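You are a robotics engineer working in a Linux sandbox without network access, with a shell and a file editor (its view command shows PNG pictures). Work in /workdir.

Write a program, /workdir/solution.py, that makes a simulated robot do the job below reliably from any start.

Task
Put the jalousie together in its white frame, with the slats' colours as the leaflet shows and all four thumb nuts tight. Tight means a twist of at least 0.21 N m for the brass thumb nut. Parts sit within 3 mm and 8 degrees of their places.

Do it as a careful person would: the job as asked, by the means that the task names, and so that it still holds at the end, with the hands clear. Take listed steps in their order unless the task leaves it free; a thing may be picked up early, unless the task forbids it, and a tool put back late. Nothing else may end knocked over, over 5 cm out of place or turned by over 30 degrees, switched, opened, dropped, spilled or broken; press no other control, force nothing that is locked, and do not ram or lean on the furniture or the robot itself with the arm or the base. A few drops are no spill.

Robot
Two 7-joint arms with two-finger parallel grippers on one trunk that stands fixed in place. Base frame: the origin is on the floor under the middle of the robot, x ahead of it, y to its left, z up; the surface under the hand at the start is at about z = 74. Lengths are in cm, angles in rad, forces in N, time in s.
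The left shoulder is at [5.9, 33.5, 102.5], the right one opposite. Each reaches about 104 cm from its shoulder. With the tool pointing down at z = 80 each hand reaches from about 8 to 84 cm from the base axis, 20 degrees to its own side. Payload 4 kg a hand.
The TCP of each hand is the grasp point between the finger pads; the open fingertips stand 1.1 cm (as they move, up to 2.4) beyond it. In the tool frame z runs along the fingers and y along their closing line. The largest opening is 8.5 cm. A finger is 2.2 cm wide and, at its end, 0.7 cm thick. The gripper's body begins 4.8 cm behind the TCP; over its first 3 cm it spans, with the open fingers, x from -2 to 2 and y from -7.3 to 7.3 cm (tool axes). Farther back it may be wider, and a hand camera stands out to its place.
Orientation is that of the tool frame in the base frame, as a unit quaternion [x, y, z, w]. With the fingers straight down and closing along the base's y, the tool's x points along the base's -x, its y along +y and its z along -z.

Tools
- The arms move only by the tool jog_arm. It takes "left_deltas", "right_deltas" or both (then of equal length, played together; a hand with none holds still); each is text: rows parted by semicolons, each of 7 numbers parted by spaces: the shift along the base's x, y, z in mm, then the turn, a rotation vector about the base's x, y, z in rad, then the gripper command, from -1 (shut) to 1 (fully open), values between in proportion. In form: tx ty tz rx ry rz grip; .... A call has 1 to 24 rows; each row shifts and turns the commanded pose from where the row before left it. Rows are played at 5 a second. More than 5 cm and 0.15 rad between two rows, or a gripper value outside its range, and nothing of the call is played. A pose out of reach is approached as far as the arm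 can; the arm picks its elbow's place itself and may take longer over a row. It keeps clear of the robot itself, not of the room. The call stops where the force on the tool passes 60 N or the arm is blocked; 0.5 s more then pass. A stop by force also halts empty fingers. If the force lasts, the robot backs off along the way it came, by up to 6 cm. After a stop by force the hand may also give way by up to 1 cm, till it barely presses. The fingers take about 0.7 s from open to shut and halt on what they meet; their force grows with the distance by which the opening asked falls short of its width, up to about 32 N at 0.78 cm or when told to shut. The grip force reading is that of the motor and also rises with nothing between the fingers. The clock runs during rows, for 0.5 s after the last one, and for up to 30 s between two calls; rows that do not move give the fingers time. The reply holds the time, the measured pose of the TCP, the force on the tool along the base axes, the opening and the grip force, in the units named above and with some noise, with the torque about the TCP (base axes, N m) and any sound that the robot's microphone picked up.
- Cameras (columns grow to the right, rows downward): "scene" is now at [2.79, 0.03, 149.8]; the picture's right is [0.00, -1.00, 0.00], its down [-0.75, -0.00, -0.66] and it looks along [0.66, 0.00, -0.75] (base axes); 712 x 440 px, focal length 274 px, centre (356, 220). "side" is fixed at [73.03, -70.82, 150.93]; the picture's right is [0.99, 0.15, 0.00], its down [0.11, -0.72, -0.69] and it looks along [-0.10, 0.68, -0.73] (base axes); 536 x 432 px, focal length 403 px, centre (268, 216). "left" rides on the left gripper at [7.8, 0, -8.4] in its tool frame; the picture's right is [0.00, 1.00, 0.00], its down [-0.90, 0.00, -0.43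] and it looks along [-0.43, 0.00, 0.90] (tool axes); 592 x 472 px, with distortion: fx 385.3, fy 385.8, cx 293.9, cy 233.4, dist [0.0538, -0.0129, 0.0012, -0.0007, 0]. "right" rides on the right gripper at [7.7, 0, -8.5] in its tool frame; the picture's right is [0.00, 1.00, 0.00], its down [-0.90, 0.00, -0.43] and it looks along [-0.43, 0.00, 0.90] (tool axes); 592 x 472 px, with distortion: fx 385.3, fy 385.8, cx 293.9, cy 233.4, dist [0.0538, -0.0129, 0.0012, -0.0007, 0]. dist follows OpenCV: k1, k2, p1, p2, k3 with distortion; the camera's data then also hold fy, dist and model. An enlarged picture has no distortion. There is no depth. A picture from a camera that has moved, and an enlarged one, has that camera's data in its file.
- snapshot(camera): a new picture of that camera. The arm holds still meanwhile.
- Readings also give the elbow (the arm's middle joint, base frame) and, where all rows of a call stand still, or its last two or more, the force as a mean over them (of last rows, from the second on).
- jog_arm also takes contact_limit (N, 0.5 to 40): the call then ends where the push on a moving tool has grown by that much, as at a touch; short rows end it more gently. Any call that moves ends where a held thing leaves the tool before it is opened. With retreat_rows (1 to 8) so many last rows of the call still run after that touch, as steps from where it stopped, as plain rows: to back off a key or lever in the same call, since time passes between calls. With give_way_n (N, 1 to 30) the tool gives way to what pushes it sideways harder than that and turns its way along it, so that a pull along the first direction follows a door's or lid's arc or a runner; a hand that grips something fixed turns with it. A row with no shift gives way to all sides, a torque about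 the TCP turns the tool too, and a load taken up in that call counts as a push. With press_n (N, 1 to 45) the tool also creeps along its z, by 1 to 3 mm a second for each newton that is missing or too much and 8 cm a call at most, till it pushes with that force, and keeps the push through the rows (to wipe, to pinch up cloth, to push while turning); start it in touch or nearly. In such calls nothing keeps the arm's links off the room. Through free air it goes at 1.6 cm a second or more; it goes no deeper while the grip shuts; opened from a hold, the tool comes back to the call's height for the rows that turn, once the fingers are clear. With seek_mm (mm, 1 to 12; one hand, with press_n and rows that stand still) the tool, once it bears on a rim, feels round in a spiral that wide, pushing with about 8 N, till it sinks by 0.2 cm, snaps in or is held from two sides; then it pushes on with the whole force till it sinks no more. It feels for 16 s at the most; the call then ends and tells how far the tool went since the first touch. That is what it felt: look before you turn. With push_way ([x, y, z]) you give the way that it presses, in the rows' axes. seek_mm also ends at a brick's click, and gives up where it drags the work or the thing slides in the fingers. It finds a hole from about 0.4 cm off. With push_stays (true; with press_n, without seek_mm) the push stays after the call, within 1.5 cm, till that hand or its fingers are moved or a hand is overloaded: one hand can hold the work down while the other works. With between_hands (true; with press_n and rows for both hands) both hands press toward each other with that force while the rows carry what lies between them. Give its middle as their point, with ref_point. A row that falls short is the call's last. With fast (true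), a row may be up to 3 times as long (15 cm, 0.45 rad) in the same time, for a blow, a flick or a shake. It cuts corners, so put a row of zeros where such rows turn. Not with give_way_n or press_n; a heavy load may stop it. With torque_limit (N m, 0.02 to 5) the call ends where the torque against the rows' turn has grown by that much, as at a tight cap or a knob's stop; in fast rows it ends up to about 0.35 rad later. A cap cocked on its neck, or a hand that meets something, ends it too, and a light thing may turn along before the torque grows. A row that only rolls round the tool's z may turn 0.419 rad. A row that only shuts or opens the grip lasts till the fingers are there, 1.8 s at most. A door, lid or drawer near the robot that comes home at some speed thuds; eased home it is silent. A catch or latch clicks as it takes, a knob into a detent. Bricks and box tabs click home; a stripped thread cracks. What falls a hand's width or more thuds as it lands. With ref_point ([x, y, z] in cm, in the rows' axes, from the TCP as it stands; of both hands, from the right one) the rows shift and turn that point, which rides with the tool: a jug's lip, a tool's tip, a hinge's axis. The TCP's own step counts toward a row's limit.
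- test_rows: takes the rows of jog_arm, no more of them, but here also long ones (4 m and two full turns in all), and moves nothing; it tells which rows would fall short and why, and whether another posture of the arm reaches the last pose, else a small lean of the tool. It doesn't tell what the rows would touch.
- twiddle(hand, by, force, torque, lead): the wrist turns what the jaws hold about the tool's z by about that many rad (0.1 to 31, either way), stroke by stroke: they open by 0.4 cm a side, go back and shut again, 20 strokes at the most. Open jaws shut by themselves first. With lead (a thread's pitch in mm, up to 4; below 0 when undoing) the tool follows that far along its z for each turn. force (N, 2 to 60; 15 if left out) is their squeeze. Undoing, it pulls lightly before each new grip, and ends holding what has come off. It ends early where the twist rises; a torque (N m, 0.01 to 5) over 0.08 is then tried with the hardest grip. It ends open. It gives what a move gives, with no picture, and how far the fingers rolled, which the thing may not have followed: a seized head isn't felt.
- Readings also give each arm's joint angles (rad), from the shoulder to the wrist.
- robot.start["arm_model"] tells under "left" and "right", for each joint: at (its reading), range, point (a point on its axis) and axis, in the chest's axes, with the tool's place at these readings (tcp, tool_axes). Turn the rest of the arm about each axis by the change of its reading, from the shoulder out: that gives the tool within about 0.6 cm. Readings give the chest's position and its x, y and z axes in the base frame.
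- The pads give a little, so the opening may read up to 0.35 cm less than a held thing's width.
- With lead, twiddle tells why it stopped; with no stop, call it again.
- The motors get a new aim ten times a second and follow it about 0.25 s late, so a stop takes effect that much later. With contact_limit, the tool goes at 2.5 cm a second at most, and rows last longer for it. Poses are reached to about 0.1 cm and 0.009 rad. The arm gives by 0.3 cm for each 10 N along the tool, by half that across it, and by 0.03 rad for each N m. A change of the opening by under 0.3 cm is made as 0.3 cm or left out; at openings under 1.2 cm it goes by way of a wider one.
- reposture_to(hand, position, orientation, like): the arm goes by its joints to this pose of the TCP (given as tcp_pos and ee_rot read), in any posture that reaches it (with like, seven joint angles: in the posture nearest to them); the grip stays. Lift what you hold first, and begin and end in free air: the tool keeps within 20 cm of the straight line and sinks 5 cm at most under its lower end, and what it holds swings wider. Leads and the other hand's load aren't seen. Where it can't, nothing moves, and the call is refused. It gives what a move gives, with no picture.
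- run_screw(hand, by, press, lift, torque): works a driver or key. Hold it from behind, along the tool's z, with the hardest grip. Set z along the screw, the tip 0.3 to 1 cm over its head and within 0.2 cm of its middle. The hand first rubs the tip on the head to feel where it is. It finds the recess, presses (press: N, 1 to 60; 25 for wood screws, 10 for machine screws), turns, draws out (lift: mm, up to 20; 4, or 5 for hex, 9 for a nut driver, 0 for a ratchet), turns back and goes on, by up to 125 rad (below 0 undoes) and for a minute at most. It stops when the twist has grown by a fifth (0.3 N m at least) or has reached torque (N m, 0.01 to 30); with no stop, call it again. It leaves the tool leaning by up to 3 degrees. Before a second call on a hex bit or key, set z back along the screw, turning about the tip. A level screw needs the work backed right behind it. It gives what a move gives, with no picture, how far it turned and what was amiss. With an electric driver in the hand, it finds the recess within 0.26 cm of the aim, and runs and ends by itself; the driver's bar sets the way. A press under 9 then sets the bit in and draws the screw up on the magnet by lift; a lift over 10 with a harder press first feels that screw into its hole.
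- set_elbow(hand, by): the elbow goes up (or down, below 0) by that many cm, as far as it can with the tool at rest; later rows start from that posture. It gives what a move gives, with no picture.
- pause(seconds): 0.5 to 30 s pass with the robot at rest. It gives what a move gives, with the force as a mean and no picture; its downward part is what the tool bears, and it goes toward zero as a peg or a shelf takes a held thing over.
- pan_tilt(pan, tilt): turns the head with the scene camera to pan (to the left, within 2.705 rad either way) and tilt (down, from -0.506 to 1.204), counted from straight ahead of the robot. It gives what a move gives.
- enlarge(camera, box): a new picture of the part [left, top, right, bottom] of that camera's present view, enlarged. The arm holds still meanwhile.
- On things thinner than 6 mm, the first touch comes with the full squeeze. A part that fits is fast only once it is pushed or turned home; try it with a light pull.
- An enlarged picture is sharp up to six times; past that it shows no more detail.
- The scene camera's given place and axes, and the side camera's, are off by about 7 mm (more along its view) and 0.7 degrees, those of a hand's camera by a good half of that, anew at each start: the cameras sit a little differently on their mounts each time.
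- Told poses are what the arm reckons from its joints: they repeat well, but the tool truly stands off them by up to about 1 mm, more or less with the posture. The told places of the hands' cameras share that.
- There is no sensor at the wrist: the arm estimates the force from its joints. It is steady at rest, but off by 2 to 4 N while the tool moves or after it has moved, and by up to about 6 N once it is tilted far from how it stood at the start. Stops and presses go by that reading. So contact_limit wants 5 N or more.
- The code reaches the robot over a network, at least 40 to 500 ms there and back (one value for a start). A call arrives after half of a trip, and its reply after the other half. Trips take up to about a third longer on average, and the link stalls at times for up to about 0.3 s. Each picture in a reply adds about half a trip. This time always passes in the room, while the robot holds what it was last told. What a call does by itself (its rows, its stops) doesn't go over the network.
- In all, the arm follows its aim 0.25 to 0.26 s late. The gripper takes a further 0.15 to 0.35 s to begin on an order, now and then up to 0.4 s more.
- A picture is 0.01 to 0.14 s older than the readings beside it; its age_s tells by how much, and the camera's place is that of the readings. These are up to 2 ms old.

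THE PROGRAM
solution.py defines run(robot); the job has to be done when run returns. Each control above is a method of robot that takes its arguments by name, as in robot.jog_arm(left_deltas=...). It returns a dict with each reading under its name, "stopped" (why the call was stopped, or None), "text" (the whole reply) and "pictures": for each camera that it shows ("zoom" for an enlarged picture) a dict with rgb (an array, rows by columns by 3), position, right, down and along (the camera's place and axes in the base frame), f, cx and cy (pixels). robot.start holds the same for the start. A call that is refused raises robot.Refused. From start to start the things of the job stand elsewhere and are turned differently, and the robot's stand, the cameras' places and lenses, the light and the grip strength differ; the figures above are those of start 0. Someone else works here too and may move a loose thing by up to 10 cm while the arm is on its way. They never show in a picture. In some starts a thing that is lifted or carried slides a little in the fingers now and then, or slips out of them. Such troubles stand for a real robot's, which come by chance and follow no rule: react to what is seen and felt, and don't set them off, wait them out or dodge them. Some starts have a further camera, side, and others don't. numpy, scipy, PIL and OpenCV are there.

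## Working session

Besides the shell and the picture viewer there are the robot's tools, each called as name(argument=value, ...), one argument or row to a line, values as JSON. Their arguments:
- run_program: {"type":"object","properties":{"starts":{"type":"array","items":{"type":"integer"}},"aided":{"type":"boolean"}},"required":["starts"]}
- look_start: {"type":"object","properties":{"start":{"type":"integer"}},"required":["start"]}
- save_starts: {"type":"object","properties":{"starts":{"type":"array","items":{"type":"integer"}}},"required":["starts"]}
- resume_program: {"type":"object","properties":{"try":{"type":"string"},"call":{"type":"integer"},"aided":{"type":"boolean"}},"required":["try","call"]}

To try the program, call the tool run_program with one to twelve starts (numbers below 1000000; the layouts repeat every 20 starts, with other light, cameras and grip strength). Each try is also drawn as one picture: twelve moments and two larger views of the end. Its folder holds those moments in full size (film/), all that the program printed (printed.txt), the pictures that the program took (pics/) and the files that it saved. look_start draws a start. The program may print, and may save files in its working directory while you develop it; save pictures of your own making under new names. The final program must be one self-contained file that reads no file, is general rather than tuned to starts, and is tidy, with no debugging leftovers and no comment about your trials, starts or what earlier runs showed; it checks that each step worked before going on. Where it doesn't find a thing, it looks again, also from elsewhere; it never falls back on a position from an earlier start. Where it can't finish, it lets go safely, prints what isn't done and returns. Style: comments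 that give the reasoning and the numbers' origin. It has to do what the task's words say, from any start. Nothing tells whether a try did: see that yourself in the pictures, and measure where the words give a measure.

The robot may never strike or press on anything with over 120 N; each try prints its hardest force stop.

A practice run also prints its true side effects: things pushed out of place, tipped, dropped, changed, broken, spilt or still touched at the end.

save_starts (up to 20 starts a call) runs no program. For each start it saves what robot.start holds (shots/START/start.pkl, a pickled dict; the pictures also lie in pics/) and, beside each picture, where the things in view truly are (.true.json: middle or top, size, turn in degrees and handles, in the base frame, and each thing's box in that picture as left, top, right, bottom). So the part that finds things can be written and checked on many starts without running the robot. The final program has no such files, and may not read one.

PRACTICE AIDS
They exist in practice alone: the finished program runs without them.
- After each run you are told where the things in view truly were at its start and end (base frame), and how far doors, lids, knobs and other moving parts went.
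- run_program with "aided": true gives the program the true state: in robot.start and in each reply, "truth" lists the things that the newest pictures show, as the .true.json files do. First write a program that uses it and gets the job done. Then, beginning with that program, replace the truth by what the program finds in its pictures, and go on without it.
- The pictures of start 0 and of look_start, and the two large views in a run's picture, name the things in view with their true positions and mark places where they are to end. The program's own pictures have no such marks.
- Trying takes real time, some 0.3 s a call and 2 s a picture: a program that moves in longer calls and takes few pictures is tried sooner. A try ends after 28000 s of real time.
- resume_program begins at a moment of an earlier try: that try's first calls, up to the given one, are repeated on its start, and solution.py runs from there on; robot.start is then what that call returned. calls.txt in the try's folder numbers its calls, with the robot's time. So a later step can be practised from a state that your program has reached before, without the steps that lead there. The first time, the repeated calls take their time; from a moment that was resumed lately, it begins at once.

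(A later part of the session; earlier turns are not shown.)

```bash
cd /workdir && cat src/c_arm.py src/d_bench.py
```

```text
# ------------------------------------------------------------------------------------- arms

class Trouble(Exception):
    """A step went wrong; a fresh look and another try may mend it."""


DOWN = turn("x", 180)       # the tool pointing down, with its camera on the far side
WIDE = 8.5                  # the largest opening
HOVER = 7.0                 # this far back along the tool, the hand camera has a grip point mid-picture


def attitude(yaw=0, lean=0, roll=0):
    """A tool orientation; lean brings the wrist toward the robot, roll takes it to the right."""
    return turn("z", yaw) @ turn("x", roll) @ turn("y", -lean) @ DOWN


def back(distance):
    return shift(z=-distance)


def fingertip(gap):
    """How far the tips stand beyond the TCP: 2.4 nearly shut, 1.1 wide open, on the linkage's arc."""
    return 2.38 - 1.28 * (max(gap - 1.5, 0) / 7) ** 2


@functools.lru_cache(None)
def gripper(gap):
    """The hand as boxes in the tool's axes, from its data sheet and from pictures of it."""
    tip, inner = fingertip(gap), gap / 2
    # A finger in steps from its chamfered end: half width, thickness, from and to behind the tip.
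    finger = ((0.7, 0.7, 0, 0.4), (1.1, 0.75, 0.4, 2.0), (1.1, 1.4, 2.0, 3.8), (1.4, 2.4, 3.8, 4.6), (1.9, 3.4, 4.6, 6.0))
    prisms = [box((-half, half), (s * inner, s * (inner + thick)), (tip - start, tip - end))
              for half, thick, start, end in finger for s in SIGNS]
    knuckle = max(6.4, inner + 3.1)
    prisms += [box((-2, 2), (-max(5, inner + 3.1), max(5, inner + 3.1)), (tip - 6, tip - 7.2)),
               box((-2, 2), (-knuckle, knuckle), (tip - 7.2, -7.8)),
               box((-4, 4), (-6.4, 6.4), (-7.8, -10)), box((-4.6, 4.6), (-4.6, 4.6), (-10, -20)),
               box((5.8, 9.8), (-2, 2), (-6.4, -11.5)),         # the camera
               box((-6.2, -3), (-1.7, 1.7), (-7.3, -11.5)),     # the block opposite
               box((4, 8), (-4.6, 4.6), (-14, -19))]            # the wrist's white housing
    return Shape(prisms, gap=1.0, drawn=False)


def between(a, b, shares):
    """Tool poses from a to b. Tilt and yaw blend apart, so the wrist never goes the long way round."""
    ends = []
    for t in (a, b):
        tilt = unit(np.cross(-UP, t[:3, 2])) * np.radians(angle(-UP, t[:3, 2]))
        ahead = Rotation.from_rotvec(-tilt).apply(t[:3, 0])
        ends.append(np.r_[t[:3, 3], tilt, np.arctan2(ahead[1], ahead[0])])
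    blend = ends[0] + np.asarray(shares)[:, None] * (ends[1] - ends[0])
    return twist(blend[:, :6]) @ twist(blend[:, 6:] * (0, 0, 0, 0, 0, 1)) @ DOWN


def trace(corners, pace):
    """One pose for each row of a way through the corners. A still row at each keeps it from being cut."""
    poses = []
    for a, b in zip(corners, corners[1:]):
        rough = between(a, b, np.linspace(0, 1, 5))
        swept = sum(apart(*pair)[1] for pair in zip(rough, rough[1:]))
        count = int(np.ceil(max(apart(a, b)[0] / pace, swept / min(7.5, 4 * pace))))    # a row may turn 8.6 deg
        if apart(a, b)[0] + swept > 1e-3:
            poses += [*between(a, b, np.arange(1, count + 1) / count), b]
    return poses or [corners[-1]]


class Arm:
    """One arm: its reach, its commanded pose (aim), and the part it holds (at grasp, from the tool)."""

    HOME = [0, 0.5, 0, 1.8, 0, 0.8, 0]      # joint angles with the elbow up and the wrist untwisted

    def __init__(self, link, name):
        self.link, self.name, self.side = link, name, 1 if name == "left" else -1
        model = link.robot.start["arm_model"][name]
        joints = np.array(model["point"] + [model["tcp"]]) + link.robot.start["chest position"]
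        self.shoulder = joints[1]
        self.upper, self.fore, self.hand = np.linalg.norm(np.diff(joints[[1, 3, 5, 7]], axis=0), axis=1)
        self.home = pose((32, 58 * self.side, 100)) @ DOWN      # beside the work, out of the head's sight
        self.camera = inverse(self.pose) @ View(link.robot.start["pictures"][name]).told
        self.aim, self.asked = self.pose, WIDE
        self.held = self.grasp = self.width = None

    def reading(self, what):
        return np.array(self.link.last[self.name + "_" + what])

    @property
    def pose(self):
        return pose(self.reading("tcp_pos"), Rotation.from_quat(self.reading("ee_rot")).as_matrix())

    @property
    def gap(self):
        return float(self.reading("finger_gap"))

    def solids(self):
        return gripper(round(self.gap, 1)).placed(self.pose)

    def strain(self, poses):
        """How awkward tool poses are with the elbow up: 0 at ease, 4 at a joint's limit, inf beyond reach."""
        way = poses[..., :3, 2]
        to = poses[..., :3, 3] - self.hand * way - self.shoulder
        reach = np.linalg.norm(to, axis=-1, keepdims=True)
        hinge = unit(np.cross((0, 0.15 * self.side, 1), to))
        along = np.clip((self.upper ** 2 - self.fore ** 2 + reach ** 2) / (2 * reach), -self.upper, self.upper)
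        forearm = to - along * unit(to) - np.sqrt(self.upper ** 2 - along ** 2) * np.cross(unit(to), hinge)
        wrist = np.cross(forearm, way)
        bend, swing, roll = (np.degrees(np.arccos(np.clip((unit(a) * unit(b)).sum(-1), -1, 1))) for a, b in (
            (forearm, way), (hinge, wrist), (wrist, -poses[..., :3, 1])))
        reach, full = reach[..., 0], self.upper + self.fore
        # Each term is 1 where its joint is as near its end, or the wrist as near straight, as works well.
        terms = ((reach - full + 9) / 7.5, (36 - reach) / 10, (35 - bend) / 22, (bend - 85) / 25,
                 (swing - 30) / 90, (roll - 30) / 120, (way[..., 2] + 0.7) / 0.35)
        return np.where(reach < full - 0.9, 4 * sum(np.maximum(term, 0) ** 2 for term in terms), np.inf)

    def raised(self, t, level):
        """The pose t at no less than this height; a stretched arm has to draw in as it rises."""
        t = moved(t, max(0, level - t[2, 3]) * UP)
        inward = unit((self.shoulder - t[:3, 3]) * (1, 1, 0))
        ways = np.array([moved(t, distance * inward) for distance in np.arange(0, 6, 0.5)])
        return ways[np.isfinite(self.strain(ways)).argmax()]

    def rows(self, start, poses):
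        steps = [step(a, b) for a, b in zip([start] + list(poses), poses)]
        return ";".join(" ".join("%.5f" % v for v in (*by[:3] * 10, *by[3:], 2 * self.asked / WIDE - 1)) for by in steps)

    def play(self, poses, **options):
        """Go through the poses, one to a row; tells whether the last was reached without a stop."""
        for first in range(0, len(poses), 24):
            batch = poses[first:first + 24]
            reply = self.link.call("jog_arm", **{self.name + "_deltas": self.rows(self.aim, batch)}, **options)
            # A row out of reach isn't reported as a stop, but like one it resets the commanded pose.
            distance, degrees = apart(self.pose, batch[-1])
            arrived = not reply["stopped"] and distance < 0.45 and degrees < 2.5
            self.aim = batch[-1] if arrived else self.pose
            if self.held and self.gap < 0.4 * self.width:
                part = self.let_go()
                part.lose()
                raise Trouble("a %s slipped out of the %s hand" % (part.kind.name, self.name))
            if not arrived:
                return False
        return True

    def move(self, *corners, pace=4.0):
        if not self.play(trace([self.aim, *corners], pace)):
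            raise Trouble("the %s arm stopped short (%s)" % (self.name, self.link.last["stopped"]))

    def toward(self, target):
        """The aim that brings the measured pose to target: the joints stick by up to a millimetre."""
        return stepped(self.aim, step(self.pose, target))

    def settle(self, target):
        for _ in range(3):
            distance, degrees = apart(self.pose, target)
            if distance < 0.035 and degrees < 0.13:
                break
            self.move(self.toward(target), pace=2.0)

    def feel(self, target, limit=7, pace=0.2):
        """Creep to target, stopping at a touch; tells how far short of it the tool is, along its way.

        The force reading wanders by 4 N, hence the limit. At 1 cm/s a stop comes 2.5 mm late: 8 N more.
        """
        way = unit(target[:3, 3] - self.pose[:3, 3])
        self.play(trace([self.aim, self.toward(target)], pace), contact_limit=limit)
        return way @ (target[:3, 3] - self.pose[:3, 3])

    def jaws(self, gap):
        self.asked = gap
        self.play([self.aim])

    def let_go(self):
        """Book the held part as lying where the hand has it."""
        part, self.held = self.held, None
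        part.pose = self.pose @ self.grasp
        return part

    def can_follow(self, poses):
        """The robot's own verdict on a way: it knows the present posture and the other arm."""
        some = [poses[i] for i in sorted(set(np.linspace(0, len(poses) - 1, 24).round().astype(int)))]
        verdict = self.link.robot.test_rows(**{self.name + "_deltas": self.rows(self.aim, some)})
        return self.name + " hand would fall short" not in verdict

    def swing_to(self, target):
        """Go by the joints, which also untwists the arm. For free air only."""
        try:
            self.link.call("reposture_to", hand=self.name, position=target[:3, 3].tolist(), like=self.HOME,
                           orientation=Rotation.from_matrix(target[:3, :3]).as_quat().tolist())
        except self.link.robot.Refused as why:
            raise Trouble("the %s arm has no way to its pose (%s)" % (self.name, why))
        self.aim = target if apart(self.pose, target)[0] < 0.45 else self.pose


class Link:
    """The robot and its latest readings."""

    def __init__(self, robot):
        self.robot, self.last = robot, robot.start

    def call(self, control, **arguments):
        self.last = {**self.last, **getattr(self.robot, control)(**arguments)}
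        return self.last


# ------------------------------------------------------------------------------------ parts

# tool: the tool's pose in the part's axes; width: what the jaws then span; opening: to get round it.
Grip = namedtuple("Grip", "tool width opening cost")
# flips: turns that leave it looking the same; turns: orientations to search from, a reach apart at
# its ends; viewing: camera distance that shows it whole; least: cm2 of its colour worth a look.
Kind = namedtuple("Kind", "name shape flips turns reach viewing least")


def bar_grip(top, sink, lean, along, width):
    """The tool over a bar's top face, with the fingertips' lowest corner sink below that face."""
    slant = np.radians(abs(lean))
    past = (sink - 0.7 * np.sin(slant)) / np.cos(slant)
    return shift(along, 0, top) @ attitude(lean=lean) @ back(fingertip(width) - past)


def turns(yaws, pitches, rolls):
    return np.array([turn("z", a) @ turn("y", b) @ turn("x", c) for a in yaws for b in pitches for c in rolls])


BAR_FLIPS = np.array([np.eye(4)] + [turn(axis, 180) for axis in "xyz"])
SLAT = Kind("slat", SLAT_SHAPE, BAR_FLIPS,
            turns(range(0, 180, 10), (0, 12, -12, 25, -25), range(0, 180, 30)), 1.0, 25, 3.0)
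BATTEN = Kind("batten", BATTEN_SHAPE, BAR_FLIPS,
              turns(range(0, 180, 6), (0, 6, -6, 13, -13), range(0, 180, 45)), 1.0, 32, 15.0)
NUT = Kind("nut", NUT_SHAPE, turns(range(0, 360, 60), [0], [0]),
           np.array([t @ turn("z", spin) for spin in (0, 20, 40) for t in [np.eye(4), DOWN, *(
               turn("z", a) @ turn("y", b) for b in range(22, 160, 22) for a in range(0, 360, 24))]]), 0.5, 19, 1.0)

# A slat is held by its top 1.3 cm: then it is 1.5 cm into its slot before the fingers near the frame.
# An opening of 1.8 leaves 6 mm to the slat and 8 mm to its neighbours in the rack.
SLOT_GRIPS = [Grip(bar_grip(2, 1.3, lean, 0, 0.6), 0.6, 1.8, abs(lean - 15) / 20) for lean in (15, 25, 5, 35)]
FACE_GRIPS = [Grip(bar_grip(2, sink, lean, along, 0.6), 0.6, 1.8, abs(lean - 15) / 20 + abs(along) / 2 + 3 * (1.3 - sink))
              for lean in (15, 0, 30, -15, 45, -30) for along in (0, 2, -2, 4, -4) for sink in (1.3, 0.8)]
# A slat that lies flat can only be taken by its edges, with the tips just off the table.
EDGE_GRIPS = [Grip(turn("x", 90) @ bar_grip(0.3, sink, lean, along, 4.0), 4.0, opening,
                   abs(lean - 10) / 20 + abs(along) / 4 + 3 * (0.9 - sink) + (5.0 - opening))
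              for lean in (0, 15, -15, 30) for along in (-2.5, 2.5, -4.5, 4.5, 0)
              for sink in (0.9, 0.5, 0.35) for opening in (5.0, 4.5)]
BATTEN_GRIPS = [Grip(bar_grip(0.5, sink, lean, along, 2.8), 2.8, 4.0, abs(lean - 20) / 30 + abs(along) / 3 + 2 * (1.2 - sink))
                for lean in (20, 10, 30, 0, 40, -15) for along in (0, -3, 3) for sink in (1.2, 0.8)]
SIDE_GRIPS = [Grip(turn("x", 90) @ bar_grip(1.4, 1.3, lean, along, 1.0), 1.0, 2.2, 2 + abs(along) / 3)
              for lean in (0, 15, 30) for along in (0, -4, 4)]


def nut_grip(lean, past, spin=0):
    """The tips end past cm beyond the hexagon's middle: at 0.75 they clear the batten by 2.5 mm.

    The jaws close farthest, to 2.52, and hold steadiest where they meet two of its corners.
    """
    width = 2.9 * np.cos(np.radians(30 - abs(spin)))
    return Grip(turn("z", 30 + spin) @ shift(z=0.35) @ attitude(lean=lean) @ back(fingertip(width) - past),
                width, width + 1.2, abs(lean) / 60 + abs(spin) / 30 + 3 * (0.75 - past))


WRENCH_GRIPS = [nut_grip(lean, past) for lean in (0, 10, 20, 30, 40, 45) for past in (0.75, 0.5)]
ANY_NUT_GRIPS = [nut_grip(lean, past, spin) for lean in range(-165, 181, 15) for past in (0.75, 0.4)
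                 for spin in (0, 15, -15, 30)]


class Part:
    """A loose part. pose is None while it isn't found; sure once a hand camera has measured it."""

    def __init__(self, kind, colour):
        self.kind, self.colour = kind, colour
        self.pose = self.last_place = None
        self.sure = self.fitted = False
        self.failures = 0

    def lose(self):
        if self.pose is not None:
            self.last_place = self.pose[:3, 3]
        self.pose, self.sure = None, False

    def nearest_flip(self, t, like):
        """The pose t, relabelled by the part's symmetry to be nearest to like."""
        return min(t @ self.kind.flips, key=lambda flipped: apart(flipped, like)[1])


# -------------------------------------------------------------------- the bench and the ways

@functools.lru_cache(None)
def swept_hand(opening, width):
    """Points on the hand as it comes in along its axis and then closes."""
    return np.vstack([gripper(round(width, 1)).skin] + [gripper(round(opening, 1)).skin - d * UP for d in (0, 1.5, 3.5, HOVER)])


# poses: those that the part goes through at this goal, the one where it is let go first.
Goal = namedtuple("Goal", "cost poses")
Plan = namedtuple("Plan", "cost arm grip flip skew goal")


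class Bench:
    """What is known to stand on the table, and how the arms get about among it."""

    CELL, MAP_FROM = 0.5, np.array([-30.0, -60.0])      # the map of the table, in the frame's axes

    def __init__(self, robot):
        self.link = Link(robot)
        self.left, self.right = self.arms = Arm(self.link, "left"), Arm(self.link, "right")
        self.frame = self.bare = None
        self.table = 74.0       # as told, until the frame's height is measured
        self.fixtures = []
        self.slats = [Part(SLAT, colour) for colour in ("yellow", "teal") for _ in range(4)]
        self.battens = [Part(BATTEN, "white") for _ in range(2)]
        self.nuts = [Part(NUT, "yellow") for _ in range(4)]

    def other(self, arm):
        return self.right if arm is self.left else self.left

    def part_solids(self, but=None, colour=None, sure=False):
        return [solid for part in self.slats + self.battens + self.nuts
                if part is not but and part.pose is not None and colour in (None, part.colour) and part.sure >= sure
                for solid in part.kind.shape.placed(part.pose)]

    def solids(self, but=None):
        return self.fixtures + FRAME.placed(self.frame) + self.part_solids(but)

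    def before_leaflets(self, points):
        """How far points are in front of the leaflets. These stand 4 cm behind the frame and are
        26.5 cm high; some lean back, and one that is turned about leans out over its foot."""
        local = apply(inverse(self.frame), points)
        height = local[..., 2] + FRAME_HEIGHT
        return np.maximum(13 + np.clip(0.73 * (26.5 - height), 0, 0.5 * np.abs(height)) - local[..., 0], height - 27)

    def room(self, points, solids, enough=3.0):
        """The least distance of points from the table, the leaflets and the solids, up to enough."""
        least = min(enough, points[:, 2].min() - self.table, self.before_leaflets(points).min())
        points = points[points[:, 2] < max(solid.centre[2] + min(solid.radius, 8) for solid in solids) + enough]
        low, high = points.min(0, initial=FAR), points.max(0, initial=-FAR)
        for solid in solids:
            if np.linalg.norm(np.clip(solid.centre, low, high) - solid.centre) < solid.radius + least and least > 0:
                least = min(least, solid.distance(points).min())
        return least

    def bare_around(self, points):
        """The radius of bare table under each point."""
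        cells = (apply(inverse(self.frame), points)[..., :2] - self.MAP_FROM) / self.CELL
        return ndimage.map_coordinates(self.bare, np.moveaxis(cells, -1, 0), order=1)

    def spots(self, part, near):
        """Poses for a part to rest in on bare table in front of the frame, the best first."""
        places = np.array([(x, y, -FRAME_HEIGHT) for x in np.arange(-22, -9, 0.5) for y in range(-32, 40, 2)])
        half = part.kind.shape.corners[:, 0].max()
        footprints = apply(self.frame, places[:, None] + np.linspace(-half, half, 9)[:, None] * (0, 1, 0))
        bare = self.bare_around(footprints).min(1)
        # Beyond 6.5 cm, room to topple without leaving the table, a short carry counts for more.
        merit = np.minimum(bare, 6.5) - 0.04 * np.linalg.norm(footprints[:, 4] - near, axis=1)
        chosen = []
        for i in np.argsort(-merit):
            if bare[i] > 3 and all(np.linalg.norm(places[i] - places[j]) > 3.5 for j in chosen):
                chosen.append(i)
                t = self.frame @ pose(places[i]) @ turn("z", 90) @ shift(z=-part.kind.shape.corners[:, 2].min())
                if self.room(apply(t, part.kind.shape.skin) + 3 * UP * 0.5, self.solids(part)) > 1.4:
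                    yield t

    def cheapest(self, arm, tools, costs, grip, solids, bound):
        """Of the rows of tool poses, the cheapest that the arm reaches without touching: cost, index."""
        strain = np.maximum(arm.strain(tools), arm.strain(tools @ back(4))).max(1)
        totals, best = np.where(strain < 5, costs + strain, np.inf), None
        for i in np.argsort(totals):
            if totals[i] >= bound:
                break
            points = np.vstack([apply(t, swept_hand(grip.opening, grip.width)) for t in tools[i]])
            room = self.room(points, solids, 0.6)
            if room > 0.07:
                # Things that aren't modelled, like another kit's, can only stand where the table isn't bare.
                low = points[points[:, 2] < self.table + 3]
                total = totals[i] + 4 * (0.6 - room) + (np.mean(self.bare_around(low) < 0.5) if len(low) else 0)
                if total < bound:
                    bound, best = total, i
        return bound, best

    def plan(self, part, start, goals, grips, arms, extra=(), skews=(0,)):
        """The cheapest arm and grip that take the part from the pose start and bring it to a goal."""
        solids, best, bound = self.solids(part) + list(extra), None, 30
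        ends, end_costs = np.array([goal.poses for goal in goals]), np.array([goal.cost for goal in goals])
        for arm, grip in sorted(itertools.product(arms, grips), key=lambda choice: choice[1].cost):
            # Jaws that come a little askew set the part straight as they close, but push it about.
            tips = shift(z=fingertip(grip.width) - 0.5)
            picks = [(flip, tips @ turn("x", a) @ inverse(tips), abs(a) / 2) for flip in part.kind.flips for a in skews]
            tools = np.array([[start @ flip @ grip.tool @ skew] for flip, skew, _ in picks])
            cost, pick = self.cheapest(arm, tools, grip.cost + np.array([p[2] for p in picks]), grip, solids, bound)
            if pick is not None:
                release = grip._replace(opening=min(grip.opening, grip.width + (0.65 if grip.width < 1 else 1.2)))
                cost, end = self.cheapest(arm, ends @ grip.tool, cost + end_costs, release, solids, bound)
                if end is not None:
                    best, bound = Plan(cost, arm, grip, *picks[pick][:2], goals[end]), cost
        return best

    def routes(self, arm, end):
        """Corners of clear ways to the tool pose end, the lowest first: what slips has less far to fall."""
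        start, solids = arm.aim, self.solids() + self.other(arm).solids()
        cloud = gripper(round(max(arm.gap, arm.asked), 1)).skin
        if arm.held:
            cloud, margin, floor = np.vstack([cloud, apply(arm.grasp, arm.held.kind.shape.skin)]), 0.9, 0
        else:
            margin, floor = 2.5, self.table + 13       # high enough for the things that aren't modelled
        margin = min(self.room(apply(t, cloud), solids, margin) for t in (start, end)) - 0.05
        ahead = self.frame[:3, 0]
        front = min(start[:3, 3] @ ahead, end[:3, 3] @ ahead)
        for rise in (0, 0.7, 1.5, 2.5, 3.5, 5, 7, 10, 14):
            level = max(floor, min(start[2, 3], end[2, 3])) + rise
            a, b = arm.raised(start, level), arm.raised(end, level)
            # Straight across, or drawn toward the robot first: out of the rack, or away from the leaflets.
            for via in [()] + [[moved(t, (front - more - t[:3, 3] @ ahead) * ahead) for t in (a, b)] for more in (0, 8)[:1 + (not arm.held)]]:
                corners = [a, *via, b, end]
                poses = np.array(trace([start] + corners, 1.0 if arm.held else 2.5))
                points = (cloud @ poses[:, :3, :3].swapaxes(1, 2) + poses[:, None, :3, 3]).reshape(-1, 3)
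                if arm.strain(poses).max() < max(12, arm.strain(start) + 1) and self.room(points, solids, margin) >= margin:
                    yield corners

    def travel(self, arm, end):
        for corners in itertools.islice(self.routes(arm, end), 4):
            if arm.can_follow(trace([arm.aim] + corners, 4.0)):
                return arm.move(*corners, pace=3.0 if arm.held else 4.5)
        # The present posture is in the way: change it well above the table and clear of the leaflets.
        start, above = (arm.raised(moved(t, -max(0, 18 - self.before_leaflets(t[:3, 3])) * self.frame[:3, 0]),
                                   self.table + 20) for t in (arm.aim, end))
        arm.move(arm.raised(arm.aim, min(arm.aim[2, 3] + 5, start[2, 3])), start)
        arm.swing_to(above)
        for corners in itertools.islice(self.routes(arm, end), 1):
            return arm.move(*corners, pace=3.0)
        raise Trouble("no clear way for the %s arm" % arm.name)

    def park(self, *arms):
        for arm in arms:
            if apart(arm.aim, arm.home)[0] > 2:
                self.travel(arm, arm.home)
                arm.swing_to(arm.home)
```

```bash
cd /workdir && cat src/e_find.py
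```

```text
# ---------------------------------------------------------------------------------- finding

VIEW_ATTITUDES = np.array([attitude(yaw, lean, roll) for yaw in range(-80, 81, 20)
                           for lean in range(0, 51, 10) for roll in (0, 17, -17, 35, -35)])


class Finder(Bench):
    """Calibrates the cameras and finds the parts."""

    def __init__(self, robot):
        super().__init__(robot)
        self.mounts = {camera: np.eye(4) for camera in ("scene", "left", "right")}
        self.overview = None

    def view(self, picture, camera):
        return View(picture, self.mounts[camera], self.left.solids() + self.right.solids())

    def snap(self, camera):
        return self.view(self.link.call("snapshot", camera=camera)["pictures"][camera], camera)

    def zoom(self, point, half_width):
        """The scene camera's picture of so many cm to each side of a point; sharp up to six times."""
        whole = np.array([self.overview.width, self.overview.height])
        size = whole * np.clip(2 * half_width * self.overview.scale(point) / whole[0], 1 / 6, 1)
        corner = np.clip(self.overview.project(point)[0] - size / 2, 0, whole - size)
        reply = self.link.call("enlarge", camera="scene", box=[int(round(v)) for v in (*corner, *corner + size)])
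        return self.view(reply["pictures"]["zoom"], "scene")

    def viewpoint(self, arm, point, distance, wish, unlike=()):
        """Cost and tool pose for a look at point, near the attitude wished and unlike the given views."""
        tools = VIEW_ATTITUDES.copy()
        cameras = tools @ arm.camera
        tools[:, :3, 3] = point - distance * cameras[:, :3, 2] - cameras[:, :3, 3]
        costs = arm.strain(tools) + np.array([apart(t, wish)[1] for t in VIEW_ATTITUDES]) / 15
        for view in unlike:     # two views fix a thing's depth if they are 25 degrees apart
            costs += np.maximum(0, 25 - angle(cameras[:, :3, 2], point - view.eye)) / 3
        solids = self.solids()
        for i in np.argsort(costs)[:np.count_nonzero(costs < 14)]:
            points = apply(tools[i], gripper(WIDE).skin)
            if self.room(points, solids) > 2.5 and points[:, 2].min() > self.table + 7.5:
                return costs[i], tools[i]
        return np.inf, None

    def look(self, arm, point, distance, wish=attitude(lean=20), unlike=()):
        tool = self.viewpoint(arm, point, distance, wish, unlike)[1]
        if tool is None:
            raise Trouble("the %s hand can't look there" % arm.name)
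        self.park(self.other(arm))
        arm.asked = WIDE        # open fingers hide the least
        self.travel(arm, tool)
        return self.snap(arm.name)

    def look_twice(self, point, distance):
        """Two views of a point by the hand that gets there best."""
        arm = min(self.arms, key=lambda a: self.viewpoint(a, point, distance, attitude(lean=20))[0]
                  - 0.03 * a.side * (point[1] - self.frame[1, 3]))
        first = self.look(arm, point, distance)
        return [first, self.look(arm, point, distance, attitude(lean=20, roll=-25 * arm.side), [first])]

    # The frame and the cameras.

    def frame_in(self, view, guess, reach):
        """The frame's pose as this one view has it, within reach cm of the guess; None if it isn't there."""
        guess = Fit([view], FRAME_OUTLINE, "white").search(grid_of(guess, reach, reach, 0.5, (-2, 0, 2)), 0.5, keep=4)[0]
        fit = Fit([view], FRAME, "white")
        found = fit.adjust(guess, (1,) * 6)
        return found if min(fit.quality(found)) > 0.65 else None

    def find_frame(self):
        """Search all the table within the arms' reach; returns the close view and the frame's pose in it."""
        for tilt in (0.9, 1.05, 0.75):
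            self.link.call("pan_tilt", pan=0, tilt=tilt)
            self.link.call("pause", seconds=0.5)
            self.overview = self.snap("scene")
            seeds = grid_of(shift(62, 0, self.table + FRAME_HEIGHT), 28, 40, 1.5, range(-32, 33, 8))
            for guess in Fit([self.overview], FRAME_OUTLINE, "white").search(seeds, 1.5, level=True, keep=6)[:3]:
                view = self.zoom(guess[:3, 3], 20)
                found = self.frame_in(view, guess, 1)
                if found is not None:
                    self.frame = guess
                    return view, found
        raise Trouble("the frame isn't to be seen")

    def calibrate(self):
        """Fix the frame's pose and the three cameras' mounts from several views of the frame."""
        scene, in_scene = self.find_frame()
        start, sightings = self.frame, []
        # Turns about all three axes show a mount's shift; a sideways move alone shows its roll.
        for arm, count in ((self.right, 5), (self.left, 3)):
            views = []
            for y, yaw, lean, roll in ((-6, 0, 20, 0), (6, 0, 20, 0), (0, 20, 20, 35), (0, 80, 40, 0), (0, -20, 0, 0))[:count]:
                view = self.look(arm, apply(start, (-2, -arm.side * y, 0)), 27, attitude(-arm.side * yaw, lean, -arm.side * roll))
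                found = self.frame_in(view, start, 3)
                if found is not None:
                    views.append((view.told, apply(inverse(view.pose) @ found, FRAME.corners[::12])))
            if len(views) < count - 1:
                raise Trouble("the %s camera doesn't see the frame" % arm.name)
            sightings.append(views)

        def unpack(x):
            return stepped(start, np.r_[x[:3], 0, 0, x[3]]), twist(x[4:].reshape(2, 6))

        def misses(x):
            frame, mounts = unpack(x)
            # A view's corners are off together by about 0.5 mm; a mount by 5 mm and 0.4 degrees.
            return np.concatenate([(apply(inverse(told @ mount) @ frame, FRAME.corners[::12]) - seen).ravel() / (0.05 * np.sqrt(len(seen)))
                                   for views, mount in zip(sightings, mounts) for told, seen in views]
                                  + [x[4:] / np.tile(np.repeat([0.5, 0.007], 3), 2)])

        self.frame, (self.mounts["right"], self.mounts["left"]) = unpack(least_squares(misses, np.zeros(16), x_scale="jac").x)
        self.mounts["scene"] = inverse(scene.told) @ self.frame @ inverse(in_scene) @ scene.pose
        self.table = self.frame[2, 3] - FRAME_HEIGHT
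        self.fixtures = BRACKETS.placed(self.frame @ shift(z=-FRAME_HEIGHT))

    def register(self, view, extra=()):
        """Correct a view's place by the frame in it: the arm is up to 1 mm off, and the frame has play."""
        fit = Fit([view], FRAME, "white", self.fixtures + self.part_solids() + list(extra))
        seen = fit.adjust(self.frame, (0.12, 0.12, 0.08, 0.15, 0.15, 0.3))
        if fit.quality(seen)[0] > 0.6:
            view.pose = self.frame @ inverse(seen) @ view.pose
        return view

    def read_leaflet(self):
        """The slats' colours from the right, off the view from above: the largest patch of just those two."""
        for y, half_width in ((12, 28), (32, 28), (-12, 28), (0, 50)):
            view = self.zoom(apply(self.frame, (20, y, 6)), half_width)
            r, g, b = np.moveaxis(view.image, -1, 0) + 4
            teal, yellow = (r < 0.75 * g) & (b > 0.7 * g), (b < 0.65 * r) & (g > 0.6 * r) & (g < r)
            to_cm = view.scale(apply(self.frame, (20, y, 6)))
            patch = cv2.morphologyEx((teal | yellow).astype(np.uint8), cv2.MORPH_CLOSE, np.ones((int(0.3 * to_cm) + 1,) * 2))
            patch = cv2.morphologyEx(patch, cv2.MORPH_OPEN, np.ones((int(2.5 * to_cm),) * 2))
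            count, labels, stats, centres = cv2.connectedComponentsWithStats(patch)
            for i in 1 + np.argsort(-stats[1:, cv2.CC_STAT_AREA]):
                row = int(centres[i, 1])
                columns = np.flatnonzero(labels[row] == i)
                behind = self.before_leaflets(view.at_height(centres[i], self.table)) < -3
                if behind and len(columns) > 24:
                    shares = [teal[row - 2:row + 3, stripe].mean() for stripe in np.array_split(columns[::-1], 8)]
                    if sum(share > 0.6 for share in shares) == 4 and sum(share < 0.4 for share in shares) == 4:
                        return ["teal" if share > 0.5 else "yellow" for share in shares]
        raise Trouble("the leaflet can't be read")

    def map_table(self):
        """With the arms away, note where the table shows its plain grey."""
        self.park(*self.arms)
        self.overview = view = self.snap("scene")
        cells = np.stack(np.meshgrid(np.arange(92), np.arange(220), indexing="ij"), -1) * self.CELL + self.MAP_FROM
        points = apply(self.frame, np.dstack([cells, np.full(cells.shape[:2], -FRAME_HEIGHT)]))
        pixels = view.project(points)[0].astype(np.float32)
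        colours = np.log(cv2.remap(view.image, pixels[..., 0], pixels[..., 1], cv2.INTER_LINEAR) + 4)
        change = colours - np.median(colours[(np.abs(cells - (-13, 0)) < (3, 20)).all(-1)], axis=0)
        plain = (np.ptp(change, axis=-1) < 0.18) & (np.abs(change.mean(-1) + 0.1) < 0.4)
        self.bare = ndimage.distance_transform_edt(np.pad(ndimage.median_filter(plain, 3), 1))[1:-1, 1:-1] * self.CELL

    # The loose parts.

    def fit(self, part, views):
        twins = self.part_solids(part, part.colour) + (FRAME.placed(self.frame) if part.colour == "white" else [])
        return Fit(views, part.kind.shape, part.colour, self.solids(part), twins)

    def detect(self, part, views, seeds, reach, level=False, least=0.62, expected=None):
        """The part's best pose from these seeds; None if the pictures don't bear it out.

        An expected pose wins a near tie: a bar whose ends are out of sight fits anywhere along itself.
        """
        fit = self.fit(part, views)
        slack = (0.3, 0.3, 0.1 if len(views) > 1 else 0.02, 0.3, 0.3, 4) if level else (0.3, 0.3, 0.3, 6, 6, 6)
        found = [fit.adjust(t, slack, level, (0.12, 0.07, 0.04)) for t in fit.search(seeds, reach, level)[:4]]
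        found = np.array(found + ([] if expected is None else [fit.adjust(expected, slack, level)]))
        scores = fit.score(found[:, None], fit.maps(0.04, found[0, :3, 3]))[:, 0]
        best = found[-1 if expected is not None and scores[-1] > 0.88 * scores.max() else scores.argmax()]
        edges, colour = fit.quality(best)
        # Two things can't be in one place, but a mere guess doesn't count against a close look.
        others = self.part_solids(part, sure=part.kind is not NUT)
        inside = min([0] + [solid.distance(apply(best, part.kind.shape.face)).min() for solid in others])
        return best if edges > least and colour > 0.5 and inside > -0.25 else None

    def best_of(self, part, views, poses, slack):
        """Which of a few possible poses (families x members) the part has, refined; None if it has none."""
        fit = self.fit(part, views)
        scores = fit.score(poses, fit.maps(0.1, poses[0, 0, :3, 3]))
        found = fit.adjust(poses.reshape(-1, 4, 4)[scores.argmax()], slack, reaches=(0.12, 0.07, 0.04))
        return found if min(fit.quality(found)) > 0.55 else None

    def blobs(self, view, part):
        """Patches of the part's colour that no known thing explains, the likeliest first.

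        Each comes as points along its pixels' rays, from just over what lies behind to 4.5 cm before it.
        """
        fit = self.fit(part, [view])
        pixels = np.stack(np.meshgrid(np.arange(view.width), np.arange(view.height)), -1)
        rays = view.rays(pixels)
        depth = np.minimum(view.depths(self.solids(part)), (self.table - view.eye[2]) / np.minimum(rays[..., 2], -0.05))
        behind = view.eye + rays * depth[..., None]
        to_cm = view.focal[0] / np.median(depth)
        mask = (fit.tints[0] > 0) & (self.before_leaflets(behind) > 0.3) & (view.depths(view.blind) == FAR)
        mask &= np.abs(apply(inverse(self.frame), behind)[..., :2]).max(-1) < 56
        mask = cv2.morphologyEx(mask.astype(np.uint8), cv2.MORPH_OPEN, np.ones((int(0.35 * to_cm) + 1,) * 2))
        count, labels, stats, centres = cv2.connectedComponentsWithStats(mask)
        areas = stats[:, cv2.CC_STAT_AREA] / to_cm ** 2
        whole = part.kind.shape.area.sum() / 4      # a convex body's mean outline
        found = []
        for i in sorted(np.flatnonzero(areas[1:] > part.kind.least) + 1, key=lambda i: abs(np.log(areas[i] / whole))):
            rows, columns = np.nonzero(labels == i)
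            # A thing's middle is most likely near the middle of its patch.
            order = np.argsort(np.hypot(columns - centres[i, 0], rows - centres[i, 1]))
            some = order[(np.linspace(0, 0.95, 24) ** 2 * len(order)).astype(int)]
            ways, ground = unit(rays[rows[some], columns[some]]), behind[rows[some], columns[some]]
            found.append(np.vstack([ground - d * ways for d in ((1.2, 0.5, 2.0) if part.kind is NUT else (2.0, 0.6, 3.2, 4.5))]))
        return found

    def examine(self, part, places):
        """Look closely where the part's middle may be, and fit it in any orientation."""
        try:
            views = self.look_twice(np.median(places, axis=0), part.kind.viewing)
        except Trouble:
            return False
        seeds = np.array([pose(place) for place in places]) @ part.kind.turns[:, None]
        part.pose = self.detect(part, views, seeds, part.kind.reach)
        part.sure = part.pose is not None
        return part.sure

    def lookouts(self, part):
        """Views to search in: the scene camera's, then a hand's from above, first where it was last."""
        places = [apply(self.frame, (-4, y, -2)) for y in (0, 28, -30)]
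        if part.last_place is not None:
            places.sort(key=lambda place: np.linalg.norm(place - part.last_place))
            places.insert(0, part.last_place)
        for place in places:
            self.park(*self.arms)
            yield self.zoom(place, 22)
        for place in places:
            yield self.look(self.left if place[1] > self.frame[1, 3] else self.right, place, 33)

    def locate(self, part):
        """Make sure of the part's pose, searching for it if need be."""
        if part.sure:
            return
        if part.pose is not None:
            near = part.pose[:3, 3] + part.kind.reach * np.array(list(itertools.product((0, -1, 1), repeat=3)))
            part.lose()
            if self.examine(part, near):
                return
        for view in self.lookouts(part):
            for places in self.blobs(view, part)[:2]:
                if self.examine(part, places):
                    return
        raise Trouble("a %s %s isn't to be found" % (part.colour if part.kind is SLAT else "loose", part.kind.name))

    def find_stock(self, parts, height, fixture):
        """Find parts that wait side by side, pointing away from the robot, and place their fixture."""
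        self.park(*self.arms)
        kind, middles = parts[0].kind, []
        scene = self.zoom(apply(self.frame, (-3, 0, -2)), 52)
        level = pose((*self.frame[:2, 3], self.table + height), self.frame[:3, :3])
        for part in parts[::4]:
            seeds = grid_of(level, 14, 48, 0.7, (-12, -6, 0, 6, 12))
            middles.append(self.fit(part, [scene]).search(seeds, 0.7, level=True, keep=8)[0])
        middle = pose(np.mean([t[:3, 3] for t in middles], axis=0), middles[0][:3, :3])
        views = self.look_twice(middle[:3, 3], kind.viewing + 2)
        for part in parts:
            part.pose = self.detect(part, views, grid_of(middle, 2.5, 18, 0.4, (-3, 0, 3)), 0.4, level=True, least=0.5)
            part.sure = part.pose is not None
        found = [part.pose for part in parts if part.sure]
        if found:
            self.fixtures += fixture.placed(pose((*np.mean(found, axis=0)[:2, 3], self.table), found[0][:3, :3]))

    def spot_nuts(self):
        """Rough poses of the loose nuts from the scene camera; anyone may have moved them since the last look."""
        self.park(*self.arms)
        missing = [nut for nut in self.nuts if not nut.fitted]
        for nut in missing:
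            nut.lose()
        for y in (-30, 0, 28):
            if not missing:
                break
            view = self.zoom(apply(self.frame, (-4, y, -3)), 21)
            for places in self.blobs(view, missing[0])[:7]:
                while missing:      # nuts that touch make one patch
                    seeds = np.array([pose(place) for place in places]) @ NUT.turns[::2, None]
                    found = self.detect(missing[0], [view], seeds, 0.5, least=0.75)
                    if found is None:
                        break
                    # One view leaves the distance open: the nut is as far off as it can be without sinking in.
                    ray, solids = unit(found[:3, 3] - view.eye), self.fixtures + FRAME.placed(self.frame) + self.part_solids(sure=True)
                    for distance in np.arange(-1.5, 3, 0.15):
                        t = moved(found, distance * ray)
                        if self.room(apply(t, NUT.shape.corners), solids, 0.1) < 0.05:
                            break
                    if any(nut.pose is not None and apart(nut.pose, t)[0] < 1.6 for nut in self.nuts):
                        break
                    missing.pop(0).pose = t
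```

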